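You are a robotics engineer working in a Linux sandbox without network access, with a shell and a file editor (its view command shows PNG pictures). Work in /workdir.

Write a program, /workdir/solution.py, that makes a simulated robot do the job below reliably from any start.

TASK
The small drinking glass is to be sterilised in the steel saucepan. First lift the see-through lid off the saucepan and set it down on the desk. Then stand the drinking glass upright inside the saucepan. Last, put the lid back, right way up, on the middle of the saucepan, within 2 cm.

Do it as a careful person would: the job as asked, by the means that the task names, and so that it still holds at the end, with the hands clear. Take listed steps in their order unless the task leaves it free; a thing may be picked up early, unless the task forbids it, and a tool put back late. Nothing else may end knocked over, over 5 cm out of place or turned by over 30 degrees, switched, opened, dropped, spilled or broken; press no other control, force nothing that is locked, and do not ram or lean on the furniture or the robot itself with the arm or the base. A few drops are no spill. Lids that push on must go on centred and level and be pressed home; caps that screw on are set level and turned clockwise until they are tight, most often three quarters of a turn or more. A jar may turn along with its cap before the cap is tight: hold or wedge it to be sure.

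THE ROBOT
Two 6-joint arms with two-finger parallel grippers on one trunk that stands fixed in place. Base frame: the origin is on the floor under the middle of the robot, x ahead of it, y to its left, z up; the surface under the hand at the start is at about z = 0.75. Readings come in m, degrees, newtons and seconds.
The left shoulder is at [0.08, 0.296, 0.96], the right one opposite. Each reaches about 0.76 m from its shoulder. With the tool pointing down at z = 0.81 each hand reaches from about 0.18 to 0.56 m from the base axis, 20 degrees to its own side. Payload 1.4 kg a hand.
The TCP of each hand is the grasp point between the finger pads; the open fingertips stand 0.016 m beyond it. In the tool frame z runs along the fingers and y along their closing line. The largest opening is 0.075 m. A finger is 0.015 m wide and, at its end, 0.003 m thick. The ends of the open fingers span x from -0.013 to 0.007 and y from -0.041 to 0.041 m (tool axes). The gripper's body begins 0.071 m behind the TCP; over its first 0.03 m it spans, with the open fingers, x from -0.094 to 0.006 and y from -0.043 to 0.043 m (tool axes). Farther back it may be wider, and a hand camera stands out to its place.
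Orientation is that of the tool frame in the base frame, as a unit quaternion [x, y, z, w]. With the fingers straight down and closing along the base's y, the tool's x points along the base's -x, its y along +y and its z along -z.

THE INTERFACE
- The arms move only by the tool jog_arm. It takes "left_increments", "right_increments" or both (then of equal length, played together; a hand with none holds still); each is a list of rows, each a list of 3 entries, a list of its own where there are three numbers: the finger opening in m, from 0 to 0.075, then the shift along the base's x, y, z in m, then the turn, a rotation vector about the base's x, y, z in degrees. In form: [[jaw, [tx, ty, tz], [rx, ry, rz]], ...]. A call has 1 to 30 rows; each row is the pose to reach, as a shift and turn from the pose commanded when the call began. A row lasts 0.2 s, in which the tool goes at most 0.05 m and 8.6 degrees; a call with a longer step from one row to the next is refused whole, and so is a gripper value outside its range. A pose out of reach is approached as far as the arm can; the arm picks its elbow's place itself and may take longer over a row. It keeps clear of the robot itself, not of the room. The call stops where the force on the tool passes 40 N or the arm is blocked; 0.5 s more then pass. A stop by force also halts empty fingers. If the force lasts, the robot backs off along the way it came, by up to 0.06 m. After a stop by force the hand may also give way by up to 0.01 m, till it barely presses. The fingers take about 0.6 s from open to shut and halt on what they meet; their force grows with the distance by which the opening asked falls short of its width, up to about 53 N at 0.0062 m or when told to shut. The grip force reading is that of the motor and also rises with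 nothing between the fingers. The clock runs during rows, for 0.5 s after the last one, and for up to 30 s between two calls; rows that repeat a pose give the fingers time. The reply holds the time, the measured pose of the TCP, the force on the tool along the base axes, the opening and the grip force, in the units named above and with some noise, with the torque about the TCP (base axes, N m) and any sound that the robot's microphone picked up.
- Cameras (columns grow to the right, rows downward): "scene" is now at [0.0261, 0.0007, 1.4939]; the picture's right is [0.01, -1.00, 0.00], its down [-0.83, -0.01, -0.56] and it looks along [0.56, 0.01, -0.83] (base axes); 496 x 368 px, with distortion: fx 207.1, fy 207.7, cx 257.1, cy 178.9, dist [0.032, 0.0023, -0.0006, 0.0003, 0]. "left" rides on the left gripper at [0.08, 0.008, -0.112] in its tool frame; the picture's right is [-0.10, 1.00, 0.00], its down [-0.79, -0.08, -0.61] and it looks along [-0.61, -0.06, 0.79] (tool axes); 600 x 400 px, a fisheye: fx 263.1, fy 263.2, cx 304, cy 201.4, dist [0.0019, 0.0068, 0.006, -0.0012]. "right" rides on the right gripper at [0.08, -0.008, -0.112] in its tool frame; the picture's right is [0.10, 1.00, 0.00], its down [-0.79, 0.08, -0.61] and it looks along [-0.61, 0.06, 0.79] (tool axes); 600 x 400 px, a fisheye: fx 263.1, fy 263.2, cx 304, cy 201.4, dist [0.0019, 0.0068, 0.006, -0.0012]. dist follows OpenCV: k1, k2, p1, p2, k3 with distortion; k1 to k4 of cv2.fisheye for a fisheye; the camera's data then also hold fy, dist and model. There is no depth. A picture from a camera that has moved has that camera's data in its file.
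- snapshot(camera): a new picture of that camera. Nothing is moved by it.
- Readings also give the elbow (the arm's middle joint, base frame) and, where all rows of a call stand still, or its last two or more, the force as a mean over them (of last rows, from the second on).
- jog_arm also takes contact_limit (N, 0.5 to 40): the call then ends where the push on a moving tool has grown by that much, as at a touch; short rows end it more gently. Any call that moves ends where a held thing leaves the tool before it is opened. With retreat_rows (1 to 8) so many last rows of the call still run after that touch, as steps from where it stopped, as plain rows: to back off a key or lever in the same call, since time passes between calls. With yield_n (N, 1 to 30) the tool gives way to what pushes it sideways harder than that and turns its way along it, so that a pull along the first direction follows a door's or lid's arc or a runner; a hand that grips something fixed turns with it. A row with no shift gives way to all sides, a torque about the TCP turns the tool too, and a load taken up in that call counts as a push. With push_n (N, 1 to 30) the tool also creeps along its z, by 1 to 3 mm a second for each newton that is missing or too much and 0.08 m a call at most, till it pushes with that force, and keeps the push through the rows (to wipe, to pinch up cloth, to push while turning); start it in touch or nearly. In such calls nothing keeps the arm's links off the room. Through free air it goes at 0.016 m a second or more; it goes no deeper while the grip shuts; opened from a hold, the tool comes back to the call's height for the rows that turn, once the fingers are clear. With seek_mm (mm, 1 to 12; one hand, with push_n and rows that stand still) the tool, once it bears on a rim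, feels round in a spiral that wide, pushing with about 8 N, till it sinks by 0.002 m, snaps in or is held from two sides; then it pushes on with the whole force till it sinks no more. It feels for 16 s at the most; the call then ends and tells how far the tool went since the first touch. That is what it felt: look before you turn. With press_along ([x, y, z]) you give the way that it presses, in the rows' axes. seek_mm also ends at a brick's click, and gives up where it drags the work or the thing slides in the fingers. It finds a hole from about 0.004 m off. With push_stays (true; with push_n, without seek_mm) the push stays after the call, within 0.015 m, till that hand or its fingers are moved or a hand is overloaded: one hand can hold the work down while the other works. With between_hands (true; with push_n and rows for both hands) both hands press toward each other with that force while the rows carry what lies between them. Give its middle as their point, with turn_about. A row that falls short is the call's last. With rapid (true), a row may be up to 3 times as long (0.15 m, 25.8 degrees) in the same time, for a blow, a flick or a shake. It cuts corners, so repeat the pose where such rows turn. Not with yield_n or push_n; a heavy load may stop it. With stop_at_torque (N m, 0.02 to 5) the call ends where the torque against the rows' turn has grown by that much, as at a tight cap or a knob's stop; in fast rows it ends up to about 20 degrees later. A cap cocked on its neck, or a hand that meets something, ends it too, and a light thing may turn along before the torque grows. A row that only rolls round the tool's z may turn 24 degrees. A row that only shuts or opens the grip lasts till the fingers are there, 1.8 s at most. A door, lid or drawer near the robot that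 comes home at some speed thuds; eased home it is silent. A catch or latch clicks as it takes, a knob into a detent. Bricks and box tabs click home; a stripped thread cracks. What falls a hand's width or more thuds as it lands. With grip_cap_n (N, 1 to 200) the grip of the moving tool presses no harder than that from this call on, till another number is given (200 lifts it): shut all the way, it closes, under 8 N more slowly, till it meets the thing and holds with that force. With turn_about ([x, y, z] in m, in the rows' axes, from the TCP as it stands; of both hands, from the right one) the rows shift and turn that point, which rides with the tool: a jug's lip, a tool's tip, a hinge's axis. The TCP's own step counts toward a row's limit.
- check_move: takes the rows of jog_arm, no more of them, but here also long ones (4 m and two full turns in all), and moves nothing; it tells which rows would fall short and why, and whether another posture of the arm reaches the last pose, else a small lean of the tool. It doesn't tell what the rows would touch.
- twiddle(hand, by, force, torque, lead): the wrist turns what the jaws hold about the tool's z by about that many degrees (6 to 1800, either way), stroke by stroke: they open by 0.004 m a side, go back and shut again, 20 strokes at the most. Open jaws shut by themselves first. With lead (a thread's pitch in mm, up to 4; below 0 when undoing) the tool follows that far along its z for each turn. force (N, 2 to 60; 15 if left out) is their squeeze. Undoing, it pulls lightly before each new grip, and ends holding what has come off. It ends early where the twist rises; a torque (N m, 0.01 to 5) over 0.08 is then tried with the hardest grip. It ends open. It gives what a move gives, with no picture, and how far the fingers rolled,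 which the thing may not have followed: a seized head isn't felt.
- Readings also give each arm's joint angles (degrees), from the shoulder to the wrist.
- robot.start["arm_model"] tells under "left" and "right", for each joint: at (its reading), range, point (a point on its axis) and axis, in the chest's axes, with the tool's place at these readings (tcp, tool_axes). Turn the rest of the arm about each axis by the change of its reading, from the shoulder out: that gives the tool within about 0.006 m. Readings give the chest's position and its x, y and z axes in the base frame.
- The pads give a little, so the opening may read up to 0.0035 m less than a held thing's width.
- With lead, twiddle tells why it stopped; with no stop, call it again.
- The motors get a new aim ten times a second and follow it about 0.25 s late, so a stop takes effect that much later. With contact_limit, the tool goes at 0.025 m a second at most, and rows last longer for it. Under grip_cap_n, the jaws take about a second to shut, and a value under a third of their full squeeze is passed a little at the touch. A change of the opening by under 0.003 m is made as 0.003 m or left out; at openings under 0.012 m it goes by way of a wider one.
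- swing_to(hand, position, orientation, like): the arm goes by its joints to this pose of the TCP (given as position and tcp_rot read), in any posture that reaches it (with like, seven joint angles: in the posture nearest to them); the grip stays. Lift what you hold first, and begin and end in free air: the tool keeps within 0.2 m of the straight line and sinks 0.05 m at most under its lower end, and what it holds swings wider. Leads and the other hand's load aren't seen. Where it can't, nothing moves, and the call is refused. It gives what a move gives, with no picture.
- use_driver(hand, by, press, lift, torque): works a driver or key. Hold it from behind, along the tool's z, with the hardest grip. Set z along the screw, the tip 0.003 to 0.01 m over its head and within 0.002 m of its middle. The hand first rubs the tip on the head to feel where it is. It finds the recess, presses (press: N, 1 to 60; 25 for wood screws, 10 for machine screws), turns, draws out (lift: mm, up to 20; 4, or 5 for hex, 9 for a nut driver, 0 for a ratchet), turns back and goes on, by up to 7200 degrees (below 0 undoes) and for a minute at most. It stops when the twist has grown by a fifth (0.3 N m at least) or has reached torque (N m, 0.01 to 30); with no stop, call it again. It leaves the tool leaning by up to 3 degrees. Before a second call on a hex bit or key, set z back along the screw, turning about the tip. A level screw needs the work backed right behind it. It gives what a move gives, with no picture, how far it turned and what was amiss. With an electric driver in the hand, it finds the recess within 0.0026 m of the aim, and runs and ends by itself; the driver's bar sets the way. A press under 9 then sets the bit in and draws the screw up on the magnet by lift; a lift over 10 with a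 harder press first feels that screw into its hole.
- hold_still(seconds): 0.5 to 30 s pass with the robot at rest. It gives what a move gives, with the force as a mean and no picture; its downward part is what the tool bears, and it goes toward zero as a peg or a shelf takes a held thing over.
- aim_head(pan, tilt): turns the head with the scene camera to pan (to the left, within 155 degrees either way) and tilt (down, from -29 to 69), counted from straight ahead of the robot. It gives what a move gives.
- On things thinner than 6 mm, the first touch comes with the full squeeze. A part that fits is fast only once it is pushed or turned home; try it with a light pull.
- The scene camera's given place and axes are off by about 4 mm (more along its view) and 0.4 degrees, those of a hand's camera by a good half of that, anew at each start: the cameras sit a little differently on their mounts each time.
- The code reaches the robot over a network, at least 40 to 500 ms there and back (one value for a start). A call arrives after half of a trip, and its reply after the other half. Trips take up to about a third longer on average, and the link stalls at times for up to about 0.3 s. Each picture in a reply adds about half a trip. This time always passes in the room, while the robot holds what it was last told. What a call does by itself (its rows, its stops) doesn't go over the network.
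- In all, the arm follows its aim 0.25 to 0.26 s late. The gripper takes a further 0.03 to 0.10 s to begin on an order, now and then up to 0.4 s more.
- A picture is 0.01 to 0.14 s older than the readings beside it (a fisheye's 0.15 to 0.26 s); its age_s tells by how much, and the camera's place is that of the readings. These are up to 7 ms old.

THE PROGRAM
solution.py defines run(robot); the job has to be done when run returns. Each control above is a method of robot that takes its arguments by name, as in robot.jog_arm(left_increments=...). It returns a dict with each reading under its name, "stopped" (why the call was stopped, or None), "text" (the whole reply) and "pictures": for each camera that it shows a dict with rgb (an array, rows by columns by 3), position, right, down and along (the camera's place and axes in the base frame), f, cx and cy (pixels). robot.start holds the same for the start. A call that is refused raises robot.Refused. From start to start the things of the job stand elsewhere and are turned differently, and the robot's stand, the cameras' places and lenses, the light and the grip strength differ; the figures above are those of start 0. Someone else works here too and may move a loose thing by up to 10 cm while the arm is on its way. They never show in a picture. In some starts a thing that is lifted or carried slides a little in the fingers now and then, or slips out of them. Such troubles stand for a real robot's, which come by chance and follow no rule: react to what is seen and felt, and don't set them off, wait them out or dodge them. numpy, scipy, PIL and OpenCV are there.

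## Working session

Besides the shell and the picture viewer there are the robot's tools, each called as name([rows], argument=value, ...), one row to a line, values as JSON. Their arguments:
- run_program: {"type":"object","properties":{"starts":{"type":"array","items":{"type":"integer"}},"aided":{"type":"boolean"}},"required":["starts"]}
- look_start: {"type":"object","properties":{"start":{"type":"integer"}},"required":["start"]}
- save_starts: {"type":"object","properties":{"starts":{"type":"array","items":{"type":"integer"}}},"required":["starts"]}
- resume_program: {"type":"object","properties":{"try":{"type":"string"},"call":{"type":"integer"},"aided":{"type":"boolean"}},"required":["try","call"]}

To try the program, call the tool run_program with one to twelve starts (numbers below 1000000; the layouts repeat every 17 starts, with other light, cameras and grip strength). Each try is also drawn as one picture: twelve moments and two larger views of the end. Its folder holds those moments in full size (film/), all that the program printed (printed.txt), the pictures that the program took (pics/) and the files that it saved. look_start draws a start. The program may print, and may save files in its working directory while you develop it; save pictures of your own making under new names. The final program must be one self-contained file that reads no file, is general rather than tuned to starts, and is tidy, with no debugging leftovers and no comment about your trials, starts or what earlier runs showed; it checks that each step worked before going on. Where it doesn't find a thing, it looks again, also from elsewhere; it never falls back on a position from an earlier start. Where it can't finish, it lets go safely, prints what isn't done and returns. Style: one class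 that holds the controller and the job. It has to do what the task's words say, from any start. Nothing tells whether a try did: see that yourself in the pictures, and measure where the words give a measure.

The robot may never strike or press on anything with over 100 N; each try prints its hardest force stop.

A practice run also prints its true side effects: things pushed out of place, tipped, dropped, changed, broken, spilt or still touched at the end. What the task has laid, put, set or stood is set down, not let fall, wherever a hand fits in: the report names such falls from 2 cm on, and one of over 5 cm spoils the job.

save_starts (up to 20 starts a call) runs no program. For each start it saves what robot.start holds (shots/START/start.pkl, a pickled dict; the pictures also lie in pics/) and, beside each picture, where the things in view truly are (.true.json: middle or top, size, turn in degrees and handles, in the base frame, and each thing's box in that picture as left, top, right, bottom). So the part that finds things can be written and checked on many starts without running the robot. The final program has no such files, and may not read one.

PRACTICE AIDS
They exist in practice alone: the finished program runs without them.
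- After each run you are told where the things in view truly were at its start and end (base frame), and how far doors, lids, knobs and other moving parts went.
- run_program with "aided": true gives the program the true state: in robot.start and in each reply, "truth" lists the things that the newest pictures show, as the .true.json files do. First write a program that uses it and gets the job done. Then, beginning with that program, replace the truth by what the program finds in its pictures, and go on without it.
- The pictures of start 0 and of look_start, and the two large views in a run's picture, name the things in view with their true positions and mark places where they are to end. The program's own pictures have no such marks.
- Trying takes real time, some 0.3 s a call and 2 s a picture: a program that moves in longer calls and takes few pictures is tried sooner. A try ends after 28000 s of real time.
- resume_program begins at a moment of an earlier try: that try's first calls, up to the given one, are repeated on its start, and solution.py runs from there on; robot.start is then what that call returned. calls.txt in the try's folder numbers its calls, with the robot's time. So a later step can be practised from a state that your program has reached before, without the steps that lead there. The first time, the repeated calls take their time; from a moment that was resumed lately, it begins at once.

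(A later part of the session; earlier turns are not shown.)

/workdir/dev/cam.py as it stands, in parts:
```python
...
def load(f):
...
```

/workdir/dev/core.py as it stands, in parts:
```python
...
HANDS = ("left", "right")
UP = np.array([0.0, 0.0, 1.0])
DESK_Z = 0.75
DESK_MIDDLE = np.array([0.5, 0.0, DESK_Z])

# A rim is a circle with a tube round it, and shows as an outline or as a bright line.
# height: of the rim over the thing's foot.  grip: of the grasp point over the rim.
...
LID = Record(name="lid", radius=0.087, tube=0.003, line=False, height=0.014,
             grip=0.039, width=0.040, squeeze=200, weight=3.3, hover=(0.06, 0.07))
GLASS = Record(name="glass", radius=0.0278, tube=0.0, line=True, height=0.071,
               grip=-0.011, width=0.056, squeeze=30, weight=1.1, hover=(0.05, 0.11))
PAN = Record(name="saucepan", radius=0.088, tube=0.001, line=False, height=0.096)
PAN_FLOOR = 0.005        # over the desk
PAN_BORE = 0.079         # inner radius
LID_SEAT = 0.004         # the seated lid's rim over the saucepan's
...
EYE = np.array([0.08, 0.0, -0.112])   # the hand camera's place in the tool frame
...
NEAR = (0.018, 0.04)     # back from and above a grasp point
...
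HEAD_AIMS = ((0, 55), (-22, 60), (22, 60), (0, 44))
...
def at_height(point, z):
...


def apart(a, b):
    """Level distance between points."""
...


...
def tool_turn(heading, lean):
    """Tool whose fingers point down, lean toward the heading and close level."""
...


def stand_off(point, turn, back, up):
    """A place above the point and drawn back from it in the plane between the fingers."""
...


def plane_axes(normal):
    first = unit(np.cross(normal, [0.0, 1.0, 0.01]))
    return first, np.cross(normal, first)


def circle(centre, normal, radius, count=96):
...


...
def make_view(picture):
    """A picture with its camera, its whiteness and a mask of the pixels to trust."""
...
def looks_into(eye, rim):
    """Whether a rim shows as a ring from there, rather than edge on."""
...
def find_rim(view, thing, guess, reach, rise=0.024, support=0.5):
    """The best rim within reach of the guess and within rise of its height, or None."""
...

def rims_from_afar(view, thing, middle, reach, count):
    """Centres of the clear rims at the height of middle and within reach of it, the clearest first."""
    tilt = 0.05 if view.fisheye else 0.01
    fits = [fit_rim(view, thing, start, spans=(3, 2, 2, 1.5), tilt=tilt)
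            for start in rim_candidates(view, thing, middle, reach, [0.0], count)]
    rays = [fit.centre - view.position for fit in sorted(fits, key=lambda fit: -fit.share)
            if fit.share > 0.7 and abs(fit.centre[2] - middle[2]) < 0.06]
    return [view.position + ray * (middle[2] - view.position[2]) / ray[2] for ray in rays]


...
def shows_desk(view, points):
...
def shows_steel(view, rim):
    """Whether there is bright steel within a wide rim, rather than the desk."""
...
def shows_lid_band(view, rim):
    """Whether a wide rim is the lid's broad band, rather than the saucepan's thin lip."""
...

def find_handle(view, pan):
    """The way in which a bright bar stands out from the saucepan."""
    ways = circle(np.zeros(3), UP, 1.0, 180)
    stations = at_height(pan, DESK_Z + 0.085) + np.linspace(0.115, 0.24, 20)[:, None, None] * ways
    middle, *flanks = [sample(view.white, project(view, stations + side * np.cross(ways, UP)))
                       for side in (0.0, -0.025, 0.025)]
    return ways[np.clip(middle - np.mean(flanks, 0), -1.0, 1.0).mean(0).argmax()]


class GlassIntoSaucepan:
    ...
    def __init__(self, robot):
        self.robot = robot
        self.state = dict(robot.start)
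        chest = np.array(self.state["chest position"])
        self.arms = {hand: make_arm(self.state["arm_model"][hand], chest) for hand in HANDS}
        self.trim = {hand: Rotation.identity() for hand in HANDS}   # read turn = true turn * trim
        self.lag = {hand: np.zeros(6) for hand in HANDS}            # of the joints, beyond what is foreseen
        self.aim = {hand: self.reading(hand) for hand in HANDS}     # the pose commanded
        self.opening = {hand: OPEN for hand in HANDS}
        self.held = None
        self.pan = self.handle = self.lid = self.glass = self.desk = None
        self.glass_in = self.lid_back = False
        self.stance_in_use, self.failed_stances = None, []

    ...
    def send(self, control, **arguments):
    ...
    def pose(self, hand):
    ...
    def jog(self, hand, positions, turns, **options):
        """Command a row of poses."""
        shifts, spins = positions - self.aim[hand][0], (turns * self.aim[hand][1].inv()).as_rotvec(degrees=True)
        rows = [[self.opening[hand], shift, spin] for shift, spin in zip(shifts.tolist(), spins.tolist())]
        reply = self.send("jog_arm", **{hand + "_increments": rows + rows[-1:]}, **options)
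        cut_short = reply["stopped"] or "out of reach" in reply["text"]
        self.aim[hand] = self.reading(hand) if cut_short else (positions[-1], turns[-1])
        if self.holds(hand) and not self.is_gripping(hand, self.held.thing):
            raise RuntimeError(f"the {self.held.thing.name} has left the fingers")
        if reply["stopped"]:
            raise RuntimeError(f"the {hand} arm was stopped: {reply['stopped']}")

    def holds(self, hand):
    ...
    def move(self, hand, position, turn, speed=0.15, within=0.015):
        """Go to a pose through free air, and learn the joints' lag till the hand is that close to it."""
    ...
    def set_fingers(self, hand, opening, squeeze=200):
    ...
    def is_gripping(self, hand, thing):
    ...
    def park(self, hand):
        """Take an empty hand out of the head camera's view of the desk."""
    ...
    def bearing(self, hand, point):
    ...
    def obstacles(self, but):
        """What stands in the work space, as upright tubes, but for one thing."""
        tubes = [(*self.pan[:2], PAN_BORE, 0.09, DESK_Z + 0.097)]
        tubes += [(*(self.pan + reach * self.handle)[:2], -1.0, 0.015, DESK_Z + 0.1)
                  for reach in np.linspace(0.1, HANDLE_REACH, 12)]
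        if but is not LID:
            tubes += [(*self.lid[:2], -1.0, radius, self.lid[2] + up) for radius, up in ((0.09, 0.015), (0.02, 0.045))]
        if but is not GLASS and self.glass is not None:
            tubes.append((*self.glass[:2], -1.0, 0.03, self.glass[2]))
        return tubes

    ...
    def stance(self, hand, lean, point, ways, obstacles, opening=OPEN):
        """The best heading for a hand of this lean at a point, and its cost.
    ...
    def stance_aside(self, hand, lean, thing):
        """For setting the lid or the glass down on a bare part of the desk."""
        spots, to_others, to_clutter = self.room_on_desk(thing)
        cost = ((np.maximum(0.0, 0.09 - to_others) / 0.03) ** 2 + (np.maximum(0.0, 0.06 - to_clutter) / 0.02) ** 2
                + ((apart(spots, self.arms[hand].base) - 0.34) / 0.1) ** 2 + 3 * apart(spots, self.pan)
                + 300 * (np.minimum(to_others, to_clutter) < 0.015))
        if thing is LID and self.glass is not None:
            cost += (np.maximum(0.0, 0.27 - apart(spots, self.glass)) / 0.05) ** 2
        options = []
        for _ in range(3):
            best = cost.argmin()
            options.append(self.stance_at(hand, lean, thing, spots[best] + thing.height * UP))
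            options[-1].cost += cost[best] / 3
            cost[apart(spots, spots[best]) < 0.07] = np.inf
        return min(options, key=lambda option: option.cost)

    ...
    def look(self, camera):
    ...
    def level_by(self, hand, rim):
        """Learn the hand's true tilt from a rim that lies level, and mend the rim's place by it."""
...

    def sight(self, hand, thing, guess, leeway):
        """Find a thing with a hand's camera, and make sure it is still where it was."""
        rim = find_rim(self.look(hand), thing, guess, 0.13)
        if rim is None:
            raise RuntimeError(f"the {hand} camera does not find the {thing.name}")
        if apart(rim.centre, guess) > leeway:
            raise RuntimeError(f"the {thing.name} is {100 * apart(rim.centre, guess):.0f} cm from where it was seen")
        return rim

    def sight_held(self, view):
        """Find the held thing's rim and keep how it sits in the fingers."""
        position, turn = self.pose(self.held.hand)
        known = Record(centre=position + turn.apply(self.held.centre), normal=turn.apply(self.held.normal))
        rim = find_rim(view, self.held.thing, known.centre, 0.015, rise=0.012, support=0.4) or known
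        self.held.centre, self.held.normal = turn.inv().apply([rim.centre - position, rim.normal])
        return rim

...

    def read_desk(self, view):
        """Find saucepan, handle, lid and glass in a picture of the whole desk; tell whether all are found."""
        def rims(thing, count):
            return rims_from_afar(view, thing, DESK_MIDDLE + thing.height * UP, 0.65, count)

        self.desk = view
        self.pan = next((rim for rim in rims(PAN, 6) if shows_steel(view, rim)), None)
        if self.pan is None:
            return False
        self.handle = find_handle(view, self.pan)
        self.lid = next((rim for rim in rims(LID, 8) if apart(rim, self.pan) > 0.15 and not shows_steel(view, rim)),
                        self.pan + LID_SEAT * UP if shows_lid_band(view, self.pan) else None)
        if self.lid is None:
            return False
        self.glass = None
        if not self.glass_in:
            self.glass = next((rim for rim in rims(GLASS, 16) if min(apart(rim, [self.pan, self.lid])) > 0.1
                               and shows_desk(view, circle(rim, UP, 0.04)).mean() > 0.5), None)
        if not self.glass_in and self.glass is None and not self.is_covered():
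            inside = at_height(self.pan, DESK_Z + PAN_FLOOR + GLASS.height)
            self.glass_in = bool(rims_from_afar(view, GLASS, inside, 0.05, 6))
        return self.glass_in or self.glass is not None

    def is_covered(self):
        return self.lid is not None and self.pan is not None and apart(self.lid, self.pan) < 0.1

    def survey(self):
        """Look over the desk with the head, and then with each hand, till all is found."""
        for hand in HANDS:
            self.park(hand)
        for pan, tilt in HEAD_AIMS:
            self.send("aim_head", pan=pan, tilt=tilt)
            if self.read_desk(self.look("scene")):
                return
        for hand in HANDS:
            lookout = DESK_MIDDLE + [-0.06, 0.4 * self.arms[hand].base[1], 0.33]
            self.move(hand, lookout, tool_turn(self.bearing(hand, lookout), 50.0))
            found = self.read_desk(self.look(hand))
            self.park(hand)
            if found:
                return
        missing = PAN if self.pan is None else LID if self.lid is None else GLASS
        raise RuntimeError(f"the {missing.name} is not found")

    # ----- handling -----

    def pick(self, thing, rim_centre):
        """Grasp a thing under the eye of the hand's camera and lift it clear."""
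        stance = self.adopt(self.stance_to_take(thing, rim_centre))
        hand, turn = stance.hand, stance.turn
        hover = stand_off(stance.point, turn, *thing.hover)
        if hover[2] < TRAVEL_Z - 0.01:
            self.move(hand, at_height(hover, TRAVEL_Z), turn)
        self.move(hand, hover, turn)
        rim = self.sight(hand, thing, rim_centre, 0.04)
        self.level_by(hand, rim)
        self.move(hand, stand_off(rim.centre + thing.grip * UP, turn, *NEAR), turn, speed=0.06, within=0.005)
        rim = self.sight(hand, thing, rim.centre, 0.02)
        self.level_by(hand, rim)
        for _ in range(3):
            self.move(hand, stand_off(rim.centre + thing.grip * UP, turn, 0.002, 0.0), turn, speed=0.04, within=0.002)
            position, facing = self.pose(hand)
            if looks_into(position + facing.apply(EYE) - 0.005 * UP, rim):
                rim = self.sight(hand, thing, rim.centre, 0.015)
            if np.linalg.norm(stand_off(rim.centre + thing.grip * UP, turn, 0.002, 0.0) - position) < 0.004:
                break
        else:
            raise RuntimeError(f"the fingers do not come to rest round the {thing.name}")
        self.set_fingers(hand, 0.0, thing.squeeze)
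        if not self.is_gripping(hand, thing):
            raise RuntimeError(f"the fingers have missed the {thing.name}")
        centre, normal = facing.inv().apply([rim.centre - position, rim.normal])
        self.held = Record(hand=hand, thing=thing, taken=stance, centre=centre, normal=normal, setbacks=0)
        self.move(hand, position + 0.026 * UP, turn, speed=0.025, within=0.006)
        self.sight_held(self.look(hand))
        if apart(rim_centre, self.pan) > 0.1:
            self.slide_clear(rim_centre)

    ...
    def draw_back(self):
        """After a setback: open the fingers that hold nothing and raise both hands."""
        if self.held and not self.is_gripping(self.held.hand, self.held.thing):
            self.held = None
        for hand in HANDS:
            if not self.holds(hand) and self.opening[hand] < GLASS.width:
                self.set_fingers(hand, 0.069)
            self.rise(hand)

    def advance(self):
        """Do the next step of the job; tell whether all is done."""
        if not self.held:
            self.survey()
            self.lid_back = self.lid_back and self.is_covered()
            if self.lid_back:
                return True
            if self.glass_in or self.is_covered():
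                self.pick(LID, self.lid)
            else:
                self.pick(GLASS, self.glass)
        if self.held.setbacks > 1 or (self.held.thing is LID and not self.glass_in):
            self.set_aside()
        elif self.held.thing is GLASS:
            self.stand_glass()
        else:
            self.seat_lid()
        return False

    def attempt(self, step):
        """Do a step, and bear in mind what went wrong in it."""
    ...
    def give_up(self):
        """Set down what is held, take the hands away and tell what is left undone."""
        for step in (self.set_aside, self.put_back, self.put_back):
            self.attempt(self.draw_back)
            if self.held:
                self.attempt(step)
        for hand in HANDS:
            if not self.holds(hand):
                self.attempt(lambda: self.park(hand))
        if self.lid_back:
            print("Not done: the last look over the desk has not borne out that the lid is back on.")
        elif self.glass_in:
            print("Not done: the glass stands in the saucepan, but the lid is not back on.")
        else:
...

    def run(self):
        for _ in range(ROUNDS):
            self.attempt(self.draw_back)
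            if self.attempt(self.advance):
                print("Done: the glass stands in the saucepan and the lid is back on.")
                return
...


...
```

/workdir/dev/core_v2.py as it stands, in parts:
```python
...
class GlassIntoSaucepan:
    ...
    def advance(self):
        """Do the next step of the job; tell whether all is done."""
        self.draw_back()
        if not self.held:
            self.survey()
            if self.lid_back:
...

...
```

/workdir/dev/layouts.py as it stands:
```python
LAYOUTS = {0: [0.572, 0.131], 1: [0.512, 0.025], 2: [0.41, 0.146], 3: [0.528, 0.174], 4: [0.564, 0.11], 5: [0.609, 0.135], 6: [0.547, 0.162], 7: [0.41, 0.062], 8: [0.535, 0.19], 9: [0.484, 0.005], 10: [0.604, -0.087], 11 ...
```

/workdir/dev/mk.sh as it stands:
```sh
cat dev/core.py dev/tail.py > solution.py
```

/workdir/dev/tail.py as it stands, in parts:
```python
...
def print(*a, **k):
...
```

```bash
cd /workdir && cat > dev/ed.py <<'E'
s=open('dev/core.py').read()
def between(a,b,new):
    global s
    i=s.index(a);j=s.index(b,i);s=s[:i]+new+s[j:]
def rep(a,b):
    global s
    assert s.count(a)==1,(s.count(a),a);s=s.replace(a,b)
rep("def rims_from_afar(view, thing, middle, reach, count):","def rims_from_afar(view, thing, middle, reach, count=8, share=0.7):")
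rep("if fit.share > 0.7 and abs(fit.centre[2] - middle[2])","if fit.share > share and abs(fit.centre[2] - middle[2])")
between('def find_handle(view, pan):','def find_handle(view, pan):','''def find_pan(view):
    rims = rims_from_afar(view, PAN, DESK_MIDDLE + PAN.height * UP, DESK_REACH)
    return next((rim for rim in rims if shows_steel(view, rim)), None)


def find_lid(view, pan):
    """The lid on the desk, or else on the saucepan, where it may lie askew."""
    for rim in rims_from_afar(view, LID, DESK_MIDDLE + LID.height * UP, DESK_REACH):
        if apart(rim, pan) > 0.15 and not shows_steel(view, rim):
            return rim
    rims = [pan + LID_SEAT * UP] + rims_from_afar(view, LID, pan + LID_SEAT * UP, 0.08, share=0.5)
    return next((rim for rim in rims if shows_lid_band(view, rim)), None)


def find_glass(view, pan, lid):
    """The upright glass on the desk, or else in the open saucepan."""
    for rim in rims_from_afar(view, GLASS, DESK_MIDDLE + GLASS.height * UP, DESK_REACH, count=16):
        if apart(rim, [pan, lid]).min() > 0.1 and shows_desk(view, circle(rim, UP, 0.04)).mean() > 0.5:
            return rim
    if apart(lid, pan) < 0.1:
        return None
    return next(iter(rims_from_afar(view, GLASS, at_height(pan, DESK_Z + PAN_FLOOR + GLASS.height), 0.05)), None)


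''')
rep("DESK_MIDDLE = np.array([0.5, 0.0, DESK_Z])\n","DESK_MIDDLE = np.array([0.5, 0.0, DESK_Z])\nDESK_REACH = 0.65        # how far from there things are looked for\n")
between('    def read_desk(self, view):','    # ----- handling -----','''    def read_desk(self, view):
        """Find saucepan, lid and glass in a picture of the whole desk; tell whether all are found."""
        pan = find_pan(view)
        lid = None if pan is None else find_lid(view, pan)
        if lid is None:
            return False
        if not self.glass_in:
            glass = find_glass(view, pan, lid)
            if glass is None:
                return False
            self.glass, self.glass_in = glass, apart(glass, pan) < PAN_BORE
        self.desk, self.pan, self.handle, self.lid = view, pan, find_handle(view, pan), lid
        return True

    def is_covered(self):
        return apart(self.lid, self.pan) < 0.1

    def survey(self):
        """Look over the desk with the head, and then with each hand, till all is found."""
        for hand in HANDS:
            self.park(hand)
        for pan, tilt in HEAD_AIMS:
            self.send("aim_head", pan=pan, tilt=tilt)
            if self.read_desk(self.look("scene")):
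                return
        for hand in HANDS:
            lookout = np.array([0.3, 0.4 * self.arms[hand].base[1], DESK_Z + 0.35])
            self.move(hand, lookout, tool_turn(0.5 * self.bearing(hand, DESK_MIDDLE), 15.0))
            found = self.read_desk(self.look(hand))
            self.park(hand)
            if found:
                return
        raise RuntimeError("the saucepan, the lid and the upright glass are not all found")

''')
rep("if but is not GLASS and self.glass is not None:","if but is not GLASS and not self.glass_in:")
rep("if thing is LID and self.glass is not None:","if thing is LID and not self.glass_in:")
rep('''        if self.holds(hand) and not self.is_gripping(hand, self.held.thing):
            raise RuntimeError(f"the {self.held.thing.name} has left the fingers")
''','''        if self.holds(hand) and not self.is_gripping(hand, self.held.thing):
            lost, self.held = self.held.thing, None
            raise RuntimeError(f"the {lost.name} has left the fingers")
''')
rep('''        if self.held and not self.is_gripping(self.held.hand, self.held.thing):
            self.held = None
''','')
rep('''        if not self.held:
            self.survey()''','''        self.draw_back()
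        if not self.held:
            self.survey()''')
rep('''            self.attempt(self.draw_back)
            if self.attempt(self.advance):''','''            if self.attempt(self.advance):''')
rep('''        hand, turn = stance.hand, stance.turn
        hover = stand_off(stance.point, turn, *thing.hover)
''','''        hand, turn = stance.hand, stance.turn
        may_lie_askew = self.lid_touched and self.is_covered()
        hover = stand_off(stance.point, turn, *thing.hover)
''')
between("        rim = self.sight(hand, thing, rim_centre, 0.04)","        else:\n            raise RuntimeError(f\"the fingers do not come",'''        rim = self.sight(hand, thing, rim_centre, 0.04, level=not may_lie_askew)
        self.move(hand, stand_off(grasp_point(thing, rim), turn, *NEAR), turn, speed=0.06, within=0.005)
        rim = self.sight(hand, thing, rim.centre, 0.02, level=not may_lie_askew)
        for _ in range(3):
            self.move(hand, stand_off(grasp_point(thing, rim), turn, 0.002, 0.0), turn, speed=0.04, within=0.002)
            position, facing = self.pose(hand)
            if looks_into(position + facing.apply(EYE) - 0.005 * UP, rim):
                rim = self.sight(hand, thing, rim.centre, 0.015)
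            if np.linalg.norm(stand_off(grasp_point(thing, rim), turn, 0.002, 0.0) - position) < 0.004:
                break
''')
rep('''        self.set_fingers(hand, 0.0, thing.squeeze)
''','''        self.lid_touched = True
        self.set_fingers(hand, 0.0, thing.squeeze)
''')
rep("self.glass_in = self.lid_back = False","self.lid_touched = self.glass_in = self.lid_back = False")
between("    def sight(self, hand","    def sight_held(",'''    def sight(self, hand, thing, guess, leeway, level=False):
        """Find a thing with a hand's camera, level by it if asked, and make sure it is still where it was."""
        rim = find_rim(self.look(hand), thing, guess, 0.13)
        if rim is None:
            raise RuntimeError(f"the {hand} camera does not find the {thing.name}")
        if level:
            self.level_by(hand, rim)
        if apart(rim.centre, guess) > leeway:
            raise RuntimeError(f"the {thing.name} is {100 * apart(rim.centre, guess):.0f} cm from where it was seen")
        return rim

''')
rep('''def plane_axes(normal):''','''def grasp_point(thing, rim):
    return rim.centre + thing.grip * rim.normal


def plane_axes(normal):''')
open('dev/core.py','w').write(s)
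E
python dev/ed.py && awk 'length>120{print FILENAME": "FNR": "length}' dev/core.py; python dev/t12.py
cat > dev/t14.py <<'E'
import sys,pickle;sys.path.insert(0,'dev')
from core import *
np.set_printoptions(precision=3,suppress=True,linewidth=220)
for d in ('013_start1','013_start7','013_start6'):
    log=pickle.load(open('runs/'+d+'/log.pkl','rb'))
    for e in log[-6:-2]:
        view=make_view(e['pic']);T=e['truth'];p=find_pan(view);print(d,p,find_lid(view,p),T['saucepan lid']['centre'])
S=pickle.load(open('dev/scenes.pkl','rb'));n=0
for s in S:
    v=make_view(s['pic']);p=find_pan(v)
    if s['truth']['saucepan lid']['centre'][2]<.8:
        n+=1
        r=[r for r in rims_from_afar(v,LID,p+LID_SEAT*UP,.08,share=.5) if shows_lid_band(v,r)]
        if r: print('false',s['run'],r[0]-p)
print(n)
E
python dev/t14.py
```

```text
96 [0.006 0.006 0.004 0.875 0.707] [0.017 0.017 0.015 3.    1.4  ]
013_start1 [0.51  0.023 0.846] [0.531 0.007 0.85 ] [0.522, 0.014, 0.869]
013_start1 [0.511 0.023 0.846] [0.529 0.009 0.85 ] [0.522, 0.014, 0.869]
013_start1 [0.512 0.024 0.846] [0.532 0.007 0.85 ] [0.522, 0.014, 0.869]
013_start1 [0.51  0.024 0.846] [0.528 0.011 0.85 ] [0.522, 0.014, 0.869]
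013_start7 [0.405 0.063 0.846] [0.429 0.047 0.85 ] [0.424, 0.048, 0.87]
013_start7 [0.406 0.061 0.846] [0.429 0.046 0.85 ] [0.424, 0.048, 0.87]
013_start7 [0.402 0.063 0.846] [0.427 0.047 0.85 ] [0.424, 0.048, 0.87]
013_start7 [0.408 0.064 0.846] [0.438 0.044 0.85 ] [0.424, 0.048, 0.87]
013_start6 [0.544 0.158 0.846] [0.575 0.128 0.85 ] [0.573, 0.132, 0.872]
013_start6 [0.542 0.157 0.846] [0.573 0.128 0.85 ] [0.573, 0.132, 0.872]
013_start6 [0.544 0.159 0.846] [0.575 0.129 0.85 ] [0.573, 0.132, 0.872]
013_start6 [0.546 0.158 0.846] [0.576 0.128 0.85 ] [0.573, 0.132, 0.872]
38
```

```bash
cd /workdir && cat dev/core.py dev/tail.py dev/layouts.py dev/faults.py > solution.py; python -c "import solution"; rm -f log.txt
```

```text
(no output)
```

run_program(starts=[0,11,16,1,7,6,4,12,10,13], aided=true)

```text
start 0: the program ran to its end; ended at 248 s after 146 calls; force stops 0; side effects: none; picture: runs/014_start0/film.png
truly, at the start (base frame, m): saucepan lid middle [0.572, 0.131, 0.865], turned 38.0 degrees; repair desk top [0.672, 0.1, 0.75], turned -90.0 degrees; small glass middle [0.314, 0.006, 0.786], turned -21.0 degrees; saucepan top [0.572, 0.131, 0.755], turned 38.0 degrees; saucepan middle [0.638, 0.182, 0.799], turned 38.0 degrees
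truly, at the end (base frame, m): saucepan lid middle [0.573, 0.131, 0.866], turned 40.0 degrees; repair desk top [0.672, 0.1, 0.75], turned -90.0 degrees; small glass middle [0.59, 0.126, 0.791], turned 10.0 degrees; saucepan top [0.572, 0.131, 0.755], turned 38.0 degrees; saucepan middle [0.638, 0.182, 0.799], turned 38.0 degrees
truly, parts that move: lid latch turns from 0 (shut) to 60 (open) degrees: -0 at the start, -0 to -0 on the way, -0 at the end; cook lever slides from 0 (shut) to 12 (open) mm: -0 at the start, -0 to -0 on the way, -0 at the end; power bank button slides from 0 (shut) to 1 (open) mm: -0 at the start, -0 to -0 on the way, -0 at the end
FAULT blind
Done: the glass stands in the saucepan and the lid is back on.

start 11: the program ran to its end; ended at 478 s after 281 calls; force stops 0; side effects: none; picture: runs/014_start11/film.png
truly, at the start (base frame, m): saucepan lid middle [0.669, 0.02, 0.865], turned 137.0 degrees; repair desk top [0.722, 0.05, 0.75], turned -90.0 degrees; small glass middle [0.359, -0.164, 0.786], turned -148.0 degrees; saucepan middle [0.608, 0.076, 0.799], turned 137.0 degrees
truly, at the end (base frame, m): saucepan lid middle [0.668, 0.021, 0.865], turned 158.0 degrees; small glass middle [0.685, 0.028, 0.791], turned -143.0 degrees; saucepan top [0.669, 0.02, 0.755], turned 138.0 degrees; saucepan middle [0.607, 0.076, 0.799], turned 138.0 degrees
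truly, parts that move: lid latch turns from 0 (shut) to 60 (open) degrees: -0 at the start, -0 to -0 on the way, -0 at the end; cook lever slides from 0 (shut) to 12 (open) mm: -0 at the start, -0 to -0 on the way, -0 at the end; rice cooker lid turns from 0 (shut) to 93 (open) degrees: -0 at the start, -0 to -0 on the way, -0 at the end; power bank button slides from 0 (shut) to 1 (open) mm: -0 at the start, -0 to -0 on the way, -0 at the end
FAULT blind
Setback: the lid is 4 cm from where it was seen.
Setback: the right camera does not find the lid.
Setback: the glass is not seen upright in the saucepan.
Setback: the lid is 4 cm from where it was seen.
Done: the glass stands in the saucepan and the lid is back on.

start 16: the program ran to its end; ended at 303 s after 148 calls; force stops 0; side effects: none; picture: runs/014_start16/film.png
truly, at the start (base frame, m): saucepan lid middle [0.498, 0.04, 0.865], turned -172.0 degrees; repair desk top [0.672, 0.05, 0.75], turned -90.0 degrees; small glass middle [0.453, -0.27, 0.786], turned -49.0 degrees; saucepan top [0.498, 0.04, 0.755], turned -172.0 degrees; saucepan middle [0.416, 0.028, 0.799], turned -172.0 degrees
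truly, at the end (base frame, m): saucepan lid middle [0.497, 0.038, 0.866], turned -173.0 degrees; repair desk top [0.672, 0.05, 0.75], turned -90.0 degrees; small glass middle [0.512, 0.049, 0.791], turned -17.0 degrees; saucepan top [0.498, 0.04, 0.755], turned -172.0 degrees; saucepan middle [0.416, 0.027, 0.799], turned -172.0 degrees
truly, parts that move: lid latch turns from 0 (shut) to 60 (open) degrees: -0 at the start, -0 to -0 on the way, -0 at the end; power bank button slides from 0 (shut) to 1 (open) mm: -0 at the start, -0 to -0 on the way, -0 at the end; cook lever slides from 0 (shut) to 12 (open) mm: -0 at the start, -0 to -0 on the way, -0 at the end
FAULT blind
Done: the glass stands in the saucepan and the lid is back on.

start 1: the program ran to its end; ended at 221 s after 128 calls; force stops 0; side effects: none; picture: runs/014_start1/film.png
truly, at the start (base frame, m): saucepan lid middle [0.512, 0.025, 0.865], turned -92.0 degrees; small glass middle [0.345, -0.14, 0.786], turned -126.0 degrees; saucepan top [0.512, 0.025, 0.755], turned -92.0 degrees; saucepan middle [0.509, -0.058, 0.799], turned -92.0 degrees; microfibre cloth middle [0.596, -0.38, 0.772], its own corners [[0.626, -0.292, 0.753], [0.708, -0.46, 0.757], [0.566, -0.461, 0.759], [0.538, -0.3, 0.753]], 38% lying open
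truly, at the end (base frame, m): saucepan lid middle [0.513, 0.025, 0.866], turned -107.0 degrees; repair desk top [0.622, 0.1, 0.75], turned -90.0 degrees; small glass middle [0.518, 0.022, 0.791], turned -104.0 degrees; saucepan top [0.512, 0.025, 0.755], turned -92.0 degrees; saucepan middle [0.509, -0.058, 0.799], turned -92.0 degrees; microfibre cloth middle [0.596, -0.38, 0.772], its own corners [[0.626, -0.292, 0.753], [0.708, -0.46, 0.757], [0.566, -0.461, 0.759], [0.538, -0.3, 0.753]], 38% lying open
truly, parts that move: lid latch turns from 0 (shut) to 60 (open) degrees: -0 at the start, -0 to -0 on the way, -0 at the end; cook lever slides from 0 (shut) to 12 (open) mm: -0 at the start, -0 to -0 on the way, -0 at the end; power bank button slides from 0 (shut) to 1 (open) mm: -0 at the start, -0 to -0 on the way, -0 at the end; rice cooker lid turns from 0 (shut) to 93 (open) degrees: -0 at the start, -0 to -0 on the way, -0 at the end
FAULT askew15
Setback: the lid is 2 cm from where it was seen.
Done: the glass stands in the saucepan and the lid is back on.

start 7: the program ran to its end; ended at 286 s after 156 calls; force stops 0; side effects: none; picture: runs/014_start7/film.png
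truly, at the start (base frame, m): saucepan lid middle [0.41, 0.062, 0.865], turned 112.0 degrees; repair desk top [0.622, 0.1, 0.75], turned -90.0 degrees; small glass middle [0.28, -0.12, 0.786], turned 151.0 degrees; saucepan top [0.41, 0.062, 0.755], turned 111.0 degrees; saucepan middle [0.379, 0.139, 0.799], turned 111.0 degrees; microfibre cloth middle [0.596, -0.38, 0.772], its own corners [[0.626, -0.292, 0.753], [0.708, -0.46, 0.757], [0.566, -0.46, 0.759], [0.538, -0.3, 0.753]], 38% lying open
truly, at the end (base frame, m): saucepan lid middle [0.411, 0.061, 0.865], turned 115.0 degrees; repair desk top [0.622, 0.1, 0.75], turned -90.0 degrees; small glass middle [0.417, 0.057, 0.791], turned 178.0 degrees; saucepan top [0.41, 0.061, 0.755], turned 111.0 degrees; saucepan middle [0.379, 0.139, 0.799], turned 111.0 degrees; microfibre cloth middle [0.596, -0.38, 0.772], its own corners [[0.626, -0.292, 0.753], [0.708, -0.46, 0.757], [0.566, -0.46, 0.759], [0.538, -0.3, 0.753]], 38% lying open
truly, parts that move: lid latch turns from 0 (shut) to 60 (open) degrees: -0 at the start, -0 to -0 on the way, -0 at the end
FAULT askew25
  !! 80 stopped in row 5 (left hand): the held thing left the tool; the commanded pose is now the measured one []
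Setback: the lid has left the fingers.
Setback: the lid is 2 cm from where it was seen.
Setback: the lid is 2 cm from where it was seen.
Done: the glass stands in the saucepan and the lid is back on.

start 6: the program ran to its end; ended at 244 s after 145 calls; force stops 0; side effects: none; picture: runs/014_start6/film.png
truly, at the start (base frame, m): saucepan lid middle [0.547, 0.162, 0.865], turned 1.0 degrees; repair desk top [0.722, 0.1, 0.75], turned -90.0 degrees; small glass middle [0.389, -0.078, 0.786], turned 69.0 degrees; saucepan top [0.547, 0.162, 0.755], turned 1.0 degrees; saucepan middle [0.63, 0.163, 0.799], turned 1.0 degrees
truly, at the end (base frame, m): saucepan lid middle [0.548, 0.164, 0.866], turned -7.0 degrees; repair desk top [0.722, 0.1, 0.75], turned -90.0 degrees; small glass middle [0.553, 0.162, 0.791], turned 109.0 degrees; saucepan top [0.547, 0.162, 0.755], turned 1.0 degrees; saucepan middle [0.631, 0.163, 0.799], turned 1.0 degrees
truly, parts that move: pen button slides from 0 (shut) to 5 (open) mm: -0 at the start, -0 to -0 on the way, -0 at the end; power bank button slides from 0 (shut) to 1 (open) mm: -0 at the start, -0 to -0 on the way, -0 at the end; lid latch turns from 0 (shut) to 60 (open) degrees: -0 at the start, -0 to -0 on the way, -0 at the end; cook lever slides from 0 (shut) to 12 (open) mm: -0 at the start, -0 to -0 on the way, -0 at the end
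FAULT askew40
Setback: the lid is 6 cm from where it was seen.
Setback: the lid is 4 cm from where it was seen.
Done: the glass stands in the saucepan and the lid is back on.

start 4: the program ran to its end; ended at 232 s after 103 calls; force stops 0; side effects: none; picture: runs/014_start4/film.png
truly, at the start (base frame, m): saucepan lid middle [0.564, 0.11, 0.865], turned 136.0 degrees; repair desk top [0.672, 0.1, 0.75], turned -90.0 degrees; small glass middle [0.272, -0.077, 0.786], turned 69.0 degrees; saucepan top [0.564, 0.11, 0.755], turned 136.0 degrees; saucepan middle [0.504, 0.168, 0.799], turned 136.0 degrees
truly, at the end (base frame, m): saucepan lid middle [0.566, 0.108, 0.865], turned -180.0 degrees; repair desk top [0.672, 0.1, 0.75], turned -90.0 degrees; small glass middle [0.572, 0.107, 0.791], turned 108.0 degrees; saucepan top [0.565, 0.109, 0.755], turned 137.0 degrees; saucepan middle [0.504, 0.165, 0.799], turned 137.0 degrees
truly, parts that move: lid latch turns from 0 (shut) to 60 (open) degrees: -0 at the start, -0 to -0 on the way, -0 at the end; cook lever slides from 0 (shut) to 12 (open) mm: -0 at the start, -0 to -0 on the way, -0 at the end; power bank button slides from 0 (shut) to 1 (open) mm: -0 at the start, -0 to -0 on the way, -0 at the end
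FAULT under
Done: the glass stands in the saucepan and the lid is back on.

start 12: the program ran to its end; ended at 165 s after 91 calls; force stops 0; side effects: none; picture: runs/014_start12/film.png
truly, at the start (base frame, m): saucepan lid middle [0.587, -0.06, 0.865], turned 80.0 degrees; repair desk top [0.672, 0.05, 0.75], turned -90.0 degrees; small glass middle [0.418, -0.169, 0.786], turned -145.0 degrees; saucepan top [0.587, -0.06, 0.755], turned 80.0 degrees; saucepan middle [0.601, 0.022, 0.799], turned 80.0 degrees
truly, at the end (base frame, m): saucepan lid middle [0.587, -0.061, 0.865], turned 64.0 degrees; repair desk top [0.672, 0.05, 0.75], turned -90.0 degrees; small glass middle [0.596, -0.06, 0.791], turned -140.0 degrees; saucepan top [0.587, -0.06, 0.755], turned 81.0 degrees; saucepan middle [0.601, 0.022, 0.799], turned 81.0 degrees
truly, parts that move: lid latch turns from 0 (shut) to 60 (open) degrees: -0 at the start, -0 to -0 on the way, -0 at the end; rice cooker lid turns from 0 (shut) to 93 (open) degrees: -0 at the start, -0 to -0 on the way, -0 at the end; cook lever slides from 0 (shut) to 12 (open) mm: -0 at the start, -0 to -0 on the way, -0 at the end
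FAULT dropglassin
Setback: the glass has left the fingers.
Done: the glass stands in the saucepan and the lid is back on.

start 10: the program ran to its end; ended at 199 s after 112 calls; force stops 0; side effects: none; picture: runs/014_start10/film.png
truly, at the start (base frame, m): saucepan lid middle [0.604, -0.087, 0.865], turned 103.0 degrees; repair desk top [0.672, 0.05, 0.75], turned -90.0 degrees; small glass middle [0.328, -0.09, 0.786], turned -104.0 degrees; saucepan top [0.604, -0.087, 0.755], turned 103.0 degrees; saucepan middle [0.585, -0.006, 0.799], turned 103.0 degrees
truly, at the end (base frame, m): saucepan lid middle [0.605, -0.087, 0.866], turned 103.0 degrees; repair desk top [0.672, 0.05, 0.75], turned -90.0 degrees; small glass middle [0.611, -0.087, 0.791], turned -135.0 degrees; saucepan top [0.604, -0.087, 0.755], turned 103.0 degrees; saucepan middle [0.585, -0.006, 0.799], turned 103.0 degrees
truly, parts that move: lid latch turns from 0 (shut) to 60 (open) degrees: -0 at the start, -0 to -0 on the way, -0 at the end; rice cooker lid turns from 0 (shut) to 93 (open) degrees: -0 at the start, -0 to -0 on the way, -0 at the end; cook lever slides from 0 (shut) to 12 (open) mm: -0 at the start, -0 to -0 on the way, -0 at the end
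FAULT droplid
Setback: the lid has left the fingers.
Done: the glass stands in the saucepan and the lid is back on.

start 13: the program ran to its end; ended at 231 s after 122 calls; force stops 0; side effects: none; picture: runs/014_start13/film.png
truly, at the start (base frame, m): saucepan lid middle [0.608, 0.106, 0.865], turned -95.0 degrees; repair desk top [0.672, 0.15, 0.75], turned -90.0 degrees; small glass middle [0.384, -0.006, 0.786], turned 110.0 degrees; saucepan top [0.608, 0.106, 0.755], turned -95.0 degrees; saucepan middle [0.601, 0.023, 0.799], turned -95.0 degrees
truly, at the end (base frame, m): saucepan lid middle [0.608, 0.104, 0.866], turned -95.0 degrees; repair desk top [0.672, 0.15, 0.75], turned -90.0 degrees; small glass middle [0.615, 0.104, 0.791], turned 149.0 degrees; saucepan top [0.608, 0.106, 0.755], turned -95.0 degrees; saucepan middle [0.601, 0.023, 0.799], turned -95.0 degrees
truly, parts that move: lid latch turns from 0 (shut) to 60 (open) degrees: -0 at the start, -0 to -0 on the way, -0 at the end; cook lever slides from 0 (shut) to 12 (open) mm: -0 at the start, -0 to -0 on the way, -0 at the end; rice cooker lid turns from 0 (shut) to 93 (open) degrees: -0 at the start, -0 to -0 on the way, -0 at the end
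FAULT dropglass
Setback: the glass has left the fingers.
Done: the glass stands in the saucepan and the lid is back on.
```

```bash
cd /workdir && for s in 11 7; do echo == $s; grep -B6 -E "Setback" runs/014_start$s/log.txt | sed -E 's/attempt\///; s/sag .* el/el/' | cut -c1-190; done
```

```text
== 11
  desk True pan [ 0.636 -0.006  0.846] handle 136.0 lid [ 0.636 -0.006  0.85 ] glass [ 0.3464 -0.1805  0.821 ]
   #16 park/move r at [ 0.2878 -0.3799  1.1022] err [-2.2  0.3  2.2] [-0.  -0.4 -0.4] el 108 F [0.3, 0.8, 1.0] w 0.0751
PLAN left 50 0 [0.636, -0.006, 0.889] 3.1
   #17 pick/move l at [0.5833 0.0227 0.958 ] err [ 0.3  0.6 -1. ] [0.1 0.1 0.4] el 69 F [-7.3, 4.4, -2.0] w 0.0751
  LOOK 6 #18 t=37.0 pick left [('n lid', [0.669, 0.02, 0.865], 0), ('glass', [0.359, -0.164, 0.786], 0), ('cepan', [0.608, 0.076, 0.799], 0)]
    find lid [0.6695 0.016  0.845 ] d=[33.6 22.  -5. ] n=[1.9 0.4] share 0.92 sup 0.92
Setback: the lid is 4 cm from where it was seen.
--
   #55 pick/move r at [0.6656 0.0095 0.8738] err [-5.7 -1.4 -5.9] [ 1.  -1.6  0.2] el 21 F [0.9, 1.0, 1.9] w 0.0751
   #56 pick/move r at [0.6652 0.009  0.873 ] err [-6.1 -1.9 -6.7] [ 0.9 -1.5  0.1] el 22 F [-5.3, -2.2, 2.4] w 0.0751
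   #57 pick/move r at [0.6664 0.0095 0.8736] err [-4.9 -1.4 -6.1] [ 1.1 -1.7  0. ] el 21 F [1.9, 1.2, 2.1] w 0.0751
   #58 pick/move r at [0.6645 0.0086 0.8741] err [-6.8 -2.3 -5.6] [ 0.7 -1.3  0. ] el 20 F [2.3, 2.1, 1.5] w 0.0751
  LOOK 17 #59 t=103.0 pick right [('n lid', [0.67, 0.02, 0.865], 0), ('glass', [0.359, -0.164, 0.786], 0), ('cepan', [0.608, 0.076, 0.799], 0)]
    find lid None
Setback: the right camera does not find the lid.
--
   #178 set_down/set_down r at [0.6868 0.0229 0.8095] err [5.5 3.2 2.1] [ 1.  -1.8 -0. ] el 21 F [3.3, 2.2, -0.2] w 0.0563
  fingers#179 0.069 0.0693 0.0 [0.6826 0.0207 0.8024]
   #180 set_down/move r at [0.6829 0.0203 0.8655] err [ 7.   3.3 11.1] [ 1.  -2.1 -0. ] el 21 F [1.3, 0.2, -2.5] w 0.0693
   #181 set_down/move r at [ 0.6385 -0.0015  0.916 ] err [ 1.9  1.2 -3.4] [ 0.1 -0.1  0. ] el 53 F [-4.3, -1.8, -2.0] w 0.0693
  LOOK 44 #182 t=313.7 stand_glass right [('n lid', [0.438, 0.361, 0.779], 0), ('glass', [0.686, 0.027, 0.791], 0), ('cepan', [0.608, 0.076, 0.799], 0)]
    find glass None
Setback: the glass is not seen upright in the saucepan.
--
   #202 park/move r at [ 0.2881 -0.3803  1.1031] err [-1.9 -0.1  3.1] [ 0.3  0.2 -0.2] el 105 F [1.8, 0.5, 2.6] w 0.0751
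PLAN left 55 16 [0.428, 0.325, 0.803] 3.2
   #203 pick/move l at [0.372  0.3041 0.9497] err [-0.1 -0.6 -0.3] [ 0.1  0.4 -0.2] el 144 F [-0.9, 0.5, 1.8] w 0.0751
   #204 pick/move l at [0.3728 0.305  0.8725] err [ 0.7  0.3 -0.5] [ 0.   0.4 -0. ] el 156 F [0.5, 0.3, 2.5] w 0.0751
  LOOK 51 #205 t=353.7 pick left [('n lid', [0.438, 0.361, 0.779], 0), ('glass', [0.686, 0.027, 0.791], 0), ('cepan', [0.608, 0.076, 0.799], 0)]
    find lid [0.4415 0.3635 0.76  ] d=[13.  38.4 -4. ] n=[ 1.  -0.3] share 0.83 sup 0.88
Setback: the lid is 4 cm from where it was seen.
== 7
   #78 pick/move l at [0.3467 0.4882 0.8236] err [-1.7 -0.7 -2. ] [-0.   0.1  0.1] el 127 F [-0.8, -0.7, -5.5] w 0.0399
  LOOK 21 #79 t=146.5 pick left [('n lid', [0.349, 0.487, 0.802], 0), ('glass', [0.417, 0.057, 0.791], 0), ('cepan', [0.379, 0.139, 0.799], 0)]
    find lid [0.349  0.488  0.7849] d=[ 0.4 -0.7 -0.8] n=[0.4 0.1] share 0.59 sup 0.79
PLAN left 25 0 [0.406, 0.062, 0.889] 0.0
  !! 80 stopped in row 5 (left hand): the held thing left the tool; the commanded pose is now the measured one []
   #80 rise/move l at [0.3517 0.4896 0.8658] err [ 9.2  4.1 -7.8] [ 1.1 -2.1 -0.2] el 124 F [0.1, 0.3, -0.1] w 0.0
Setback: the lid has left the fingers.
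--
   #112 set_down/set_down l at [0.4261 0.0392 0.8943] err [-0.4 -0.1  1.7] [-0.1 -0.1 -0.1] el 92 F [2.4, -1.7, 4.0] w 0.0398
  fingers#113 0.075 0.0747 0.1 [0.4264 0.0396 0.8936]
   #114 set_down/move l at [0.4229 0.0435 0.9372] err [ 0.2 -0.4 -2.4] [0.  0.3 0. ] el 86 F [-0.9, -1.1, -3.0] w 0.0747
   #115 set_down/move l at [0.3898 0.0858 0.9658] err [1.4 0.1 1.2] [-0.1 -0.2  0.4] el 95 F [6.6, -4.1, 1.8] w 0.0747
  LOOK 30 #116 t=212.6 seat_lid left [('n lid', [0.42, 0.045, 0.87], 12), ('glass', [0.417, 0.057, 0.791], 0), ('cepan', [0.379, 0.139, 0.799], 0)]
    find lid [0.4236 0.0398 0.8547] d=[ 12.6 -18.2   4.4] n=[-5.1  8.6] share 0.97 sup 0.97
Setback: the lid is 2 cm from where it was seen.
--
   #120 pick/move r at [ 0.378  -0.0001  0.956 ] err [-1.6 -1.5 -3. ] [-0.2  0.6 -0.2] el 82 F [-3.7, -3.9, -2.6] w 0.075
  LOOK 32 #121 t=225.7 pick right [('n lid', [0.42, 0.045, 0.87], 12), ('glass', [0.417, 0.057, 0.791], 0), ('cepan', [0.379, 0.139, 0.799], 0)]
    find lid [0.4165 0.0577 0.8618] d=[-6.8 15.2 11.8] n=[-4.9  4.4] share 0.70 sup 0.81
   #122 pick/move r at [0.3987 0.0489 0.94  ] err [-1.3  0.5 -0.5] [-0.2  0.3  0. ] el 68 F [-4.2, -4.6, -2.6] w 0.075
  LOOK 33 #123 t=228.3 pick right [('n lid', [0.42, 0.045, 0.87], 12), ('glass', [0.417, 0.057, 0.791], 0), ('cepan', [0.379, 0.139, 0.799], 0)]
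    find lid [0.4041 0.0786 0.8495] d=[-12.4  20.9 -12.3] n=[ 1.1 -4.9] share 0.80 sup 0.89
Setback: the lid is 2 cm from where it was seen.
```

```bash
cd /workdir && sh dev/mk.sh
```

```text
(no output)
```

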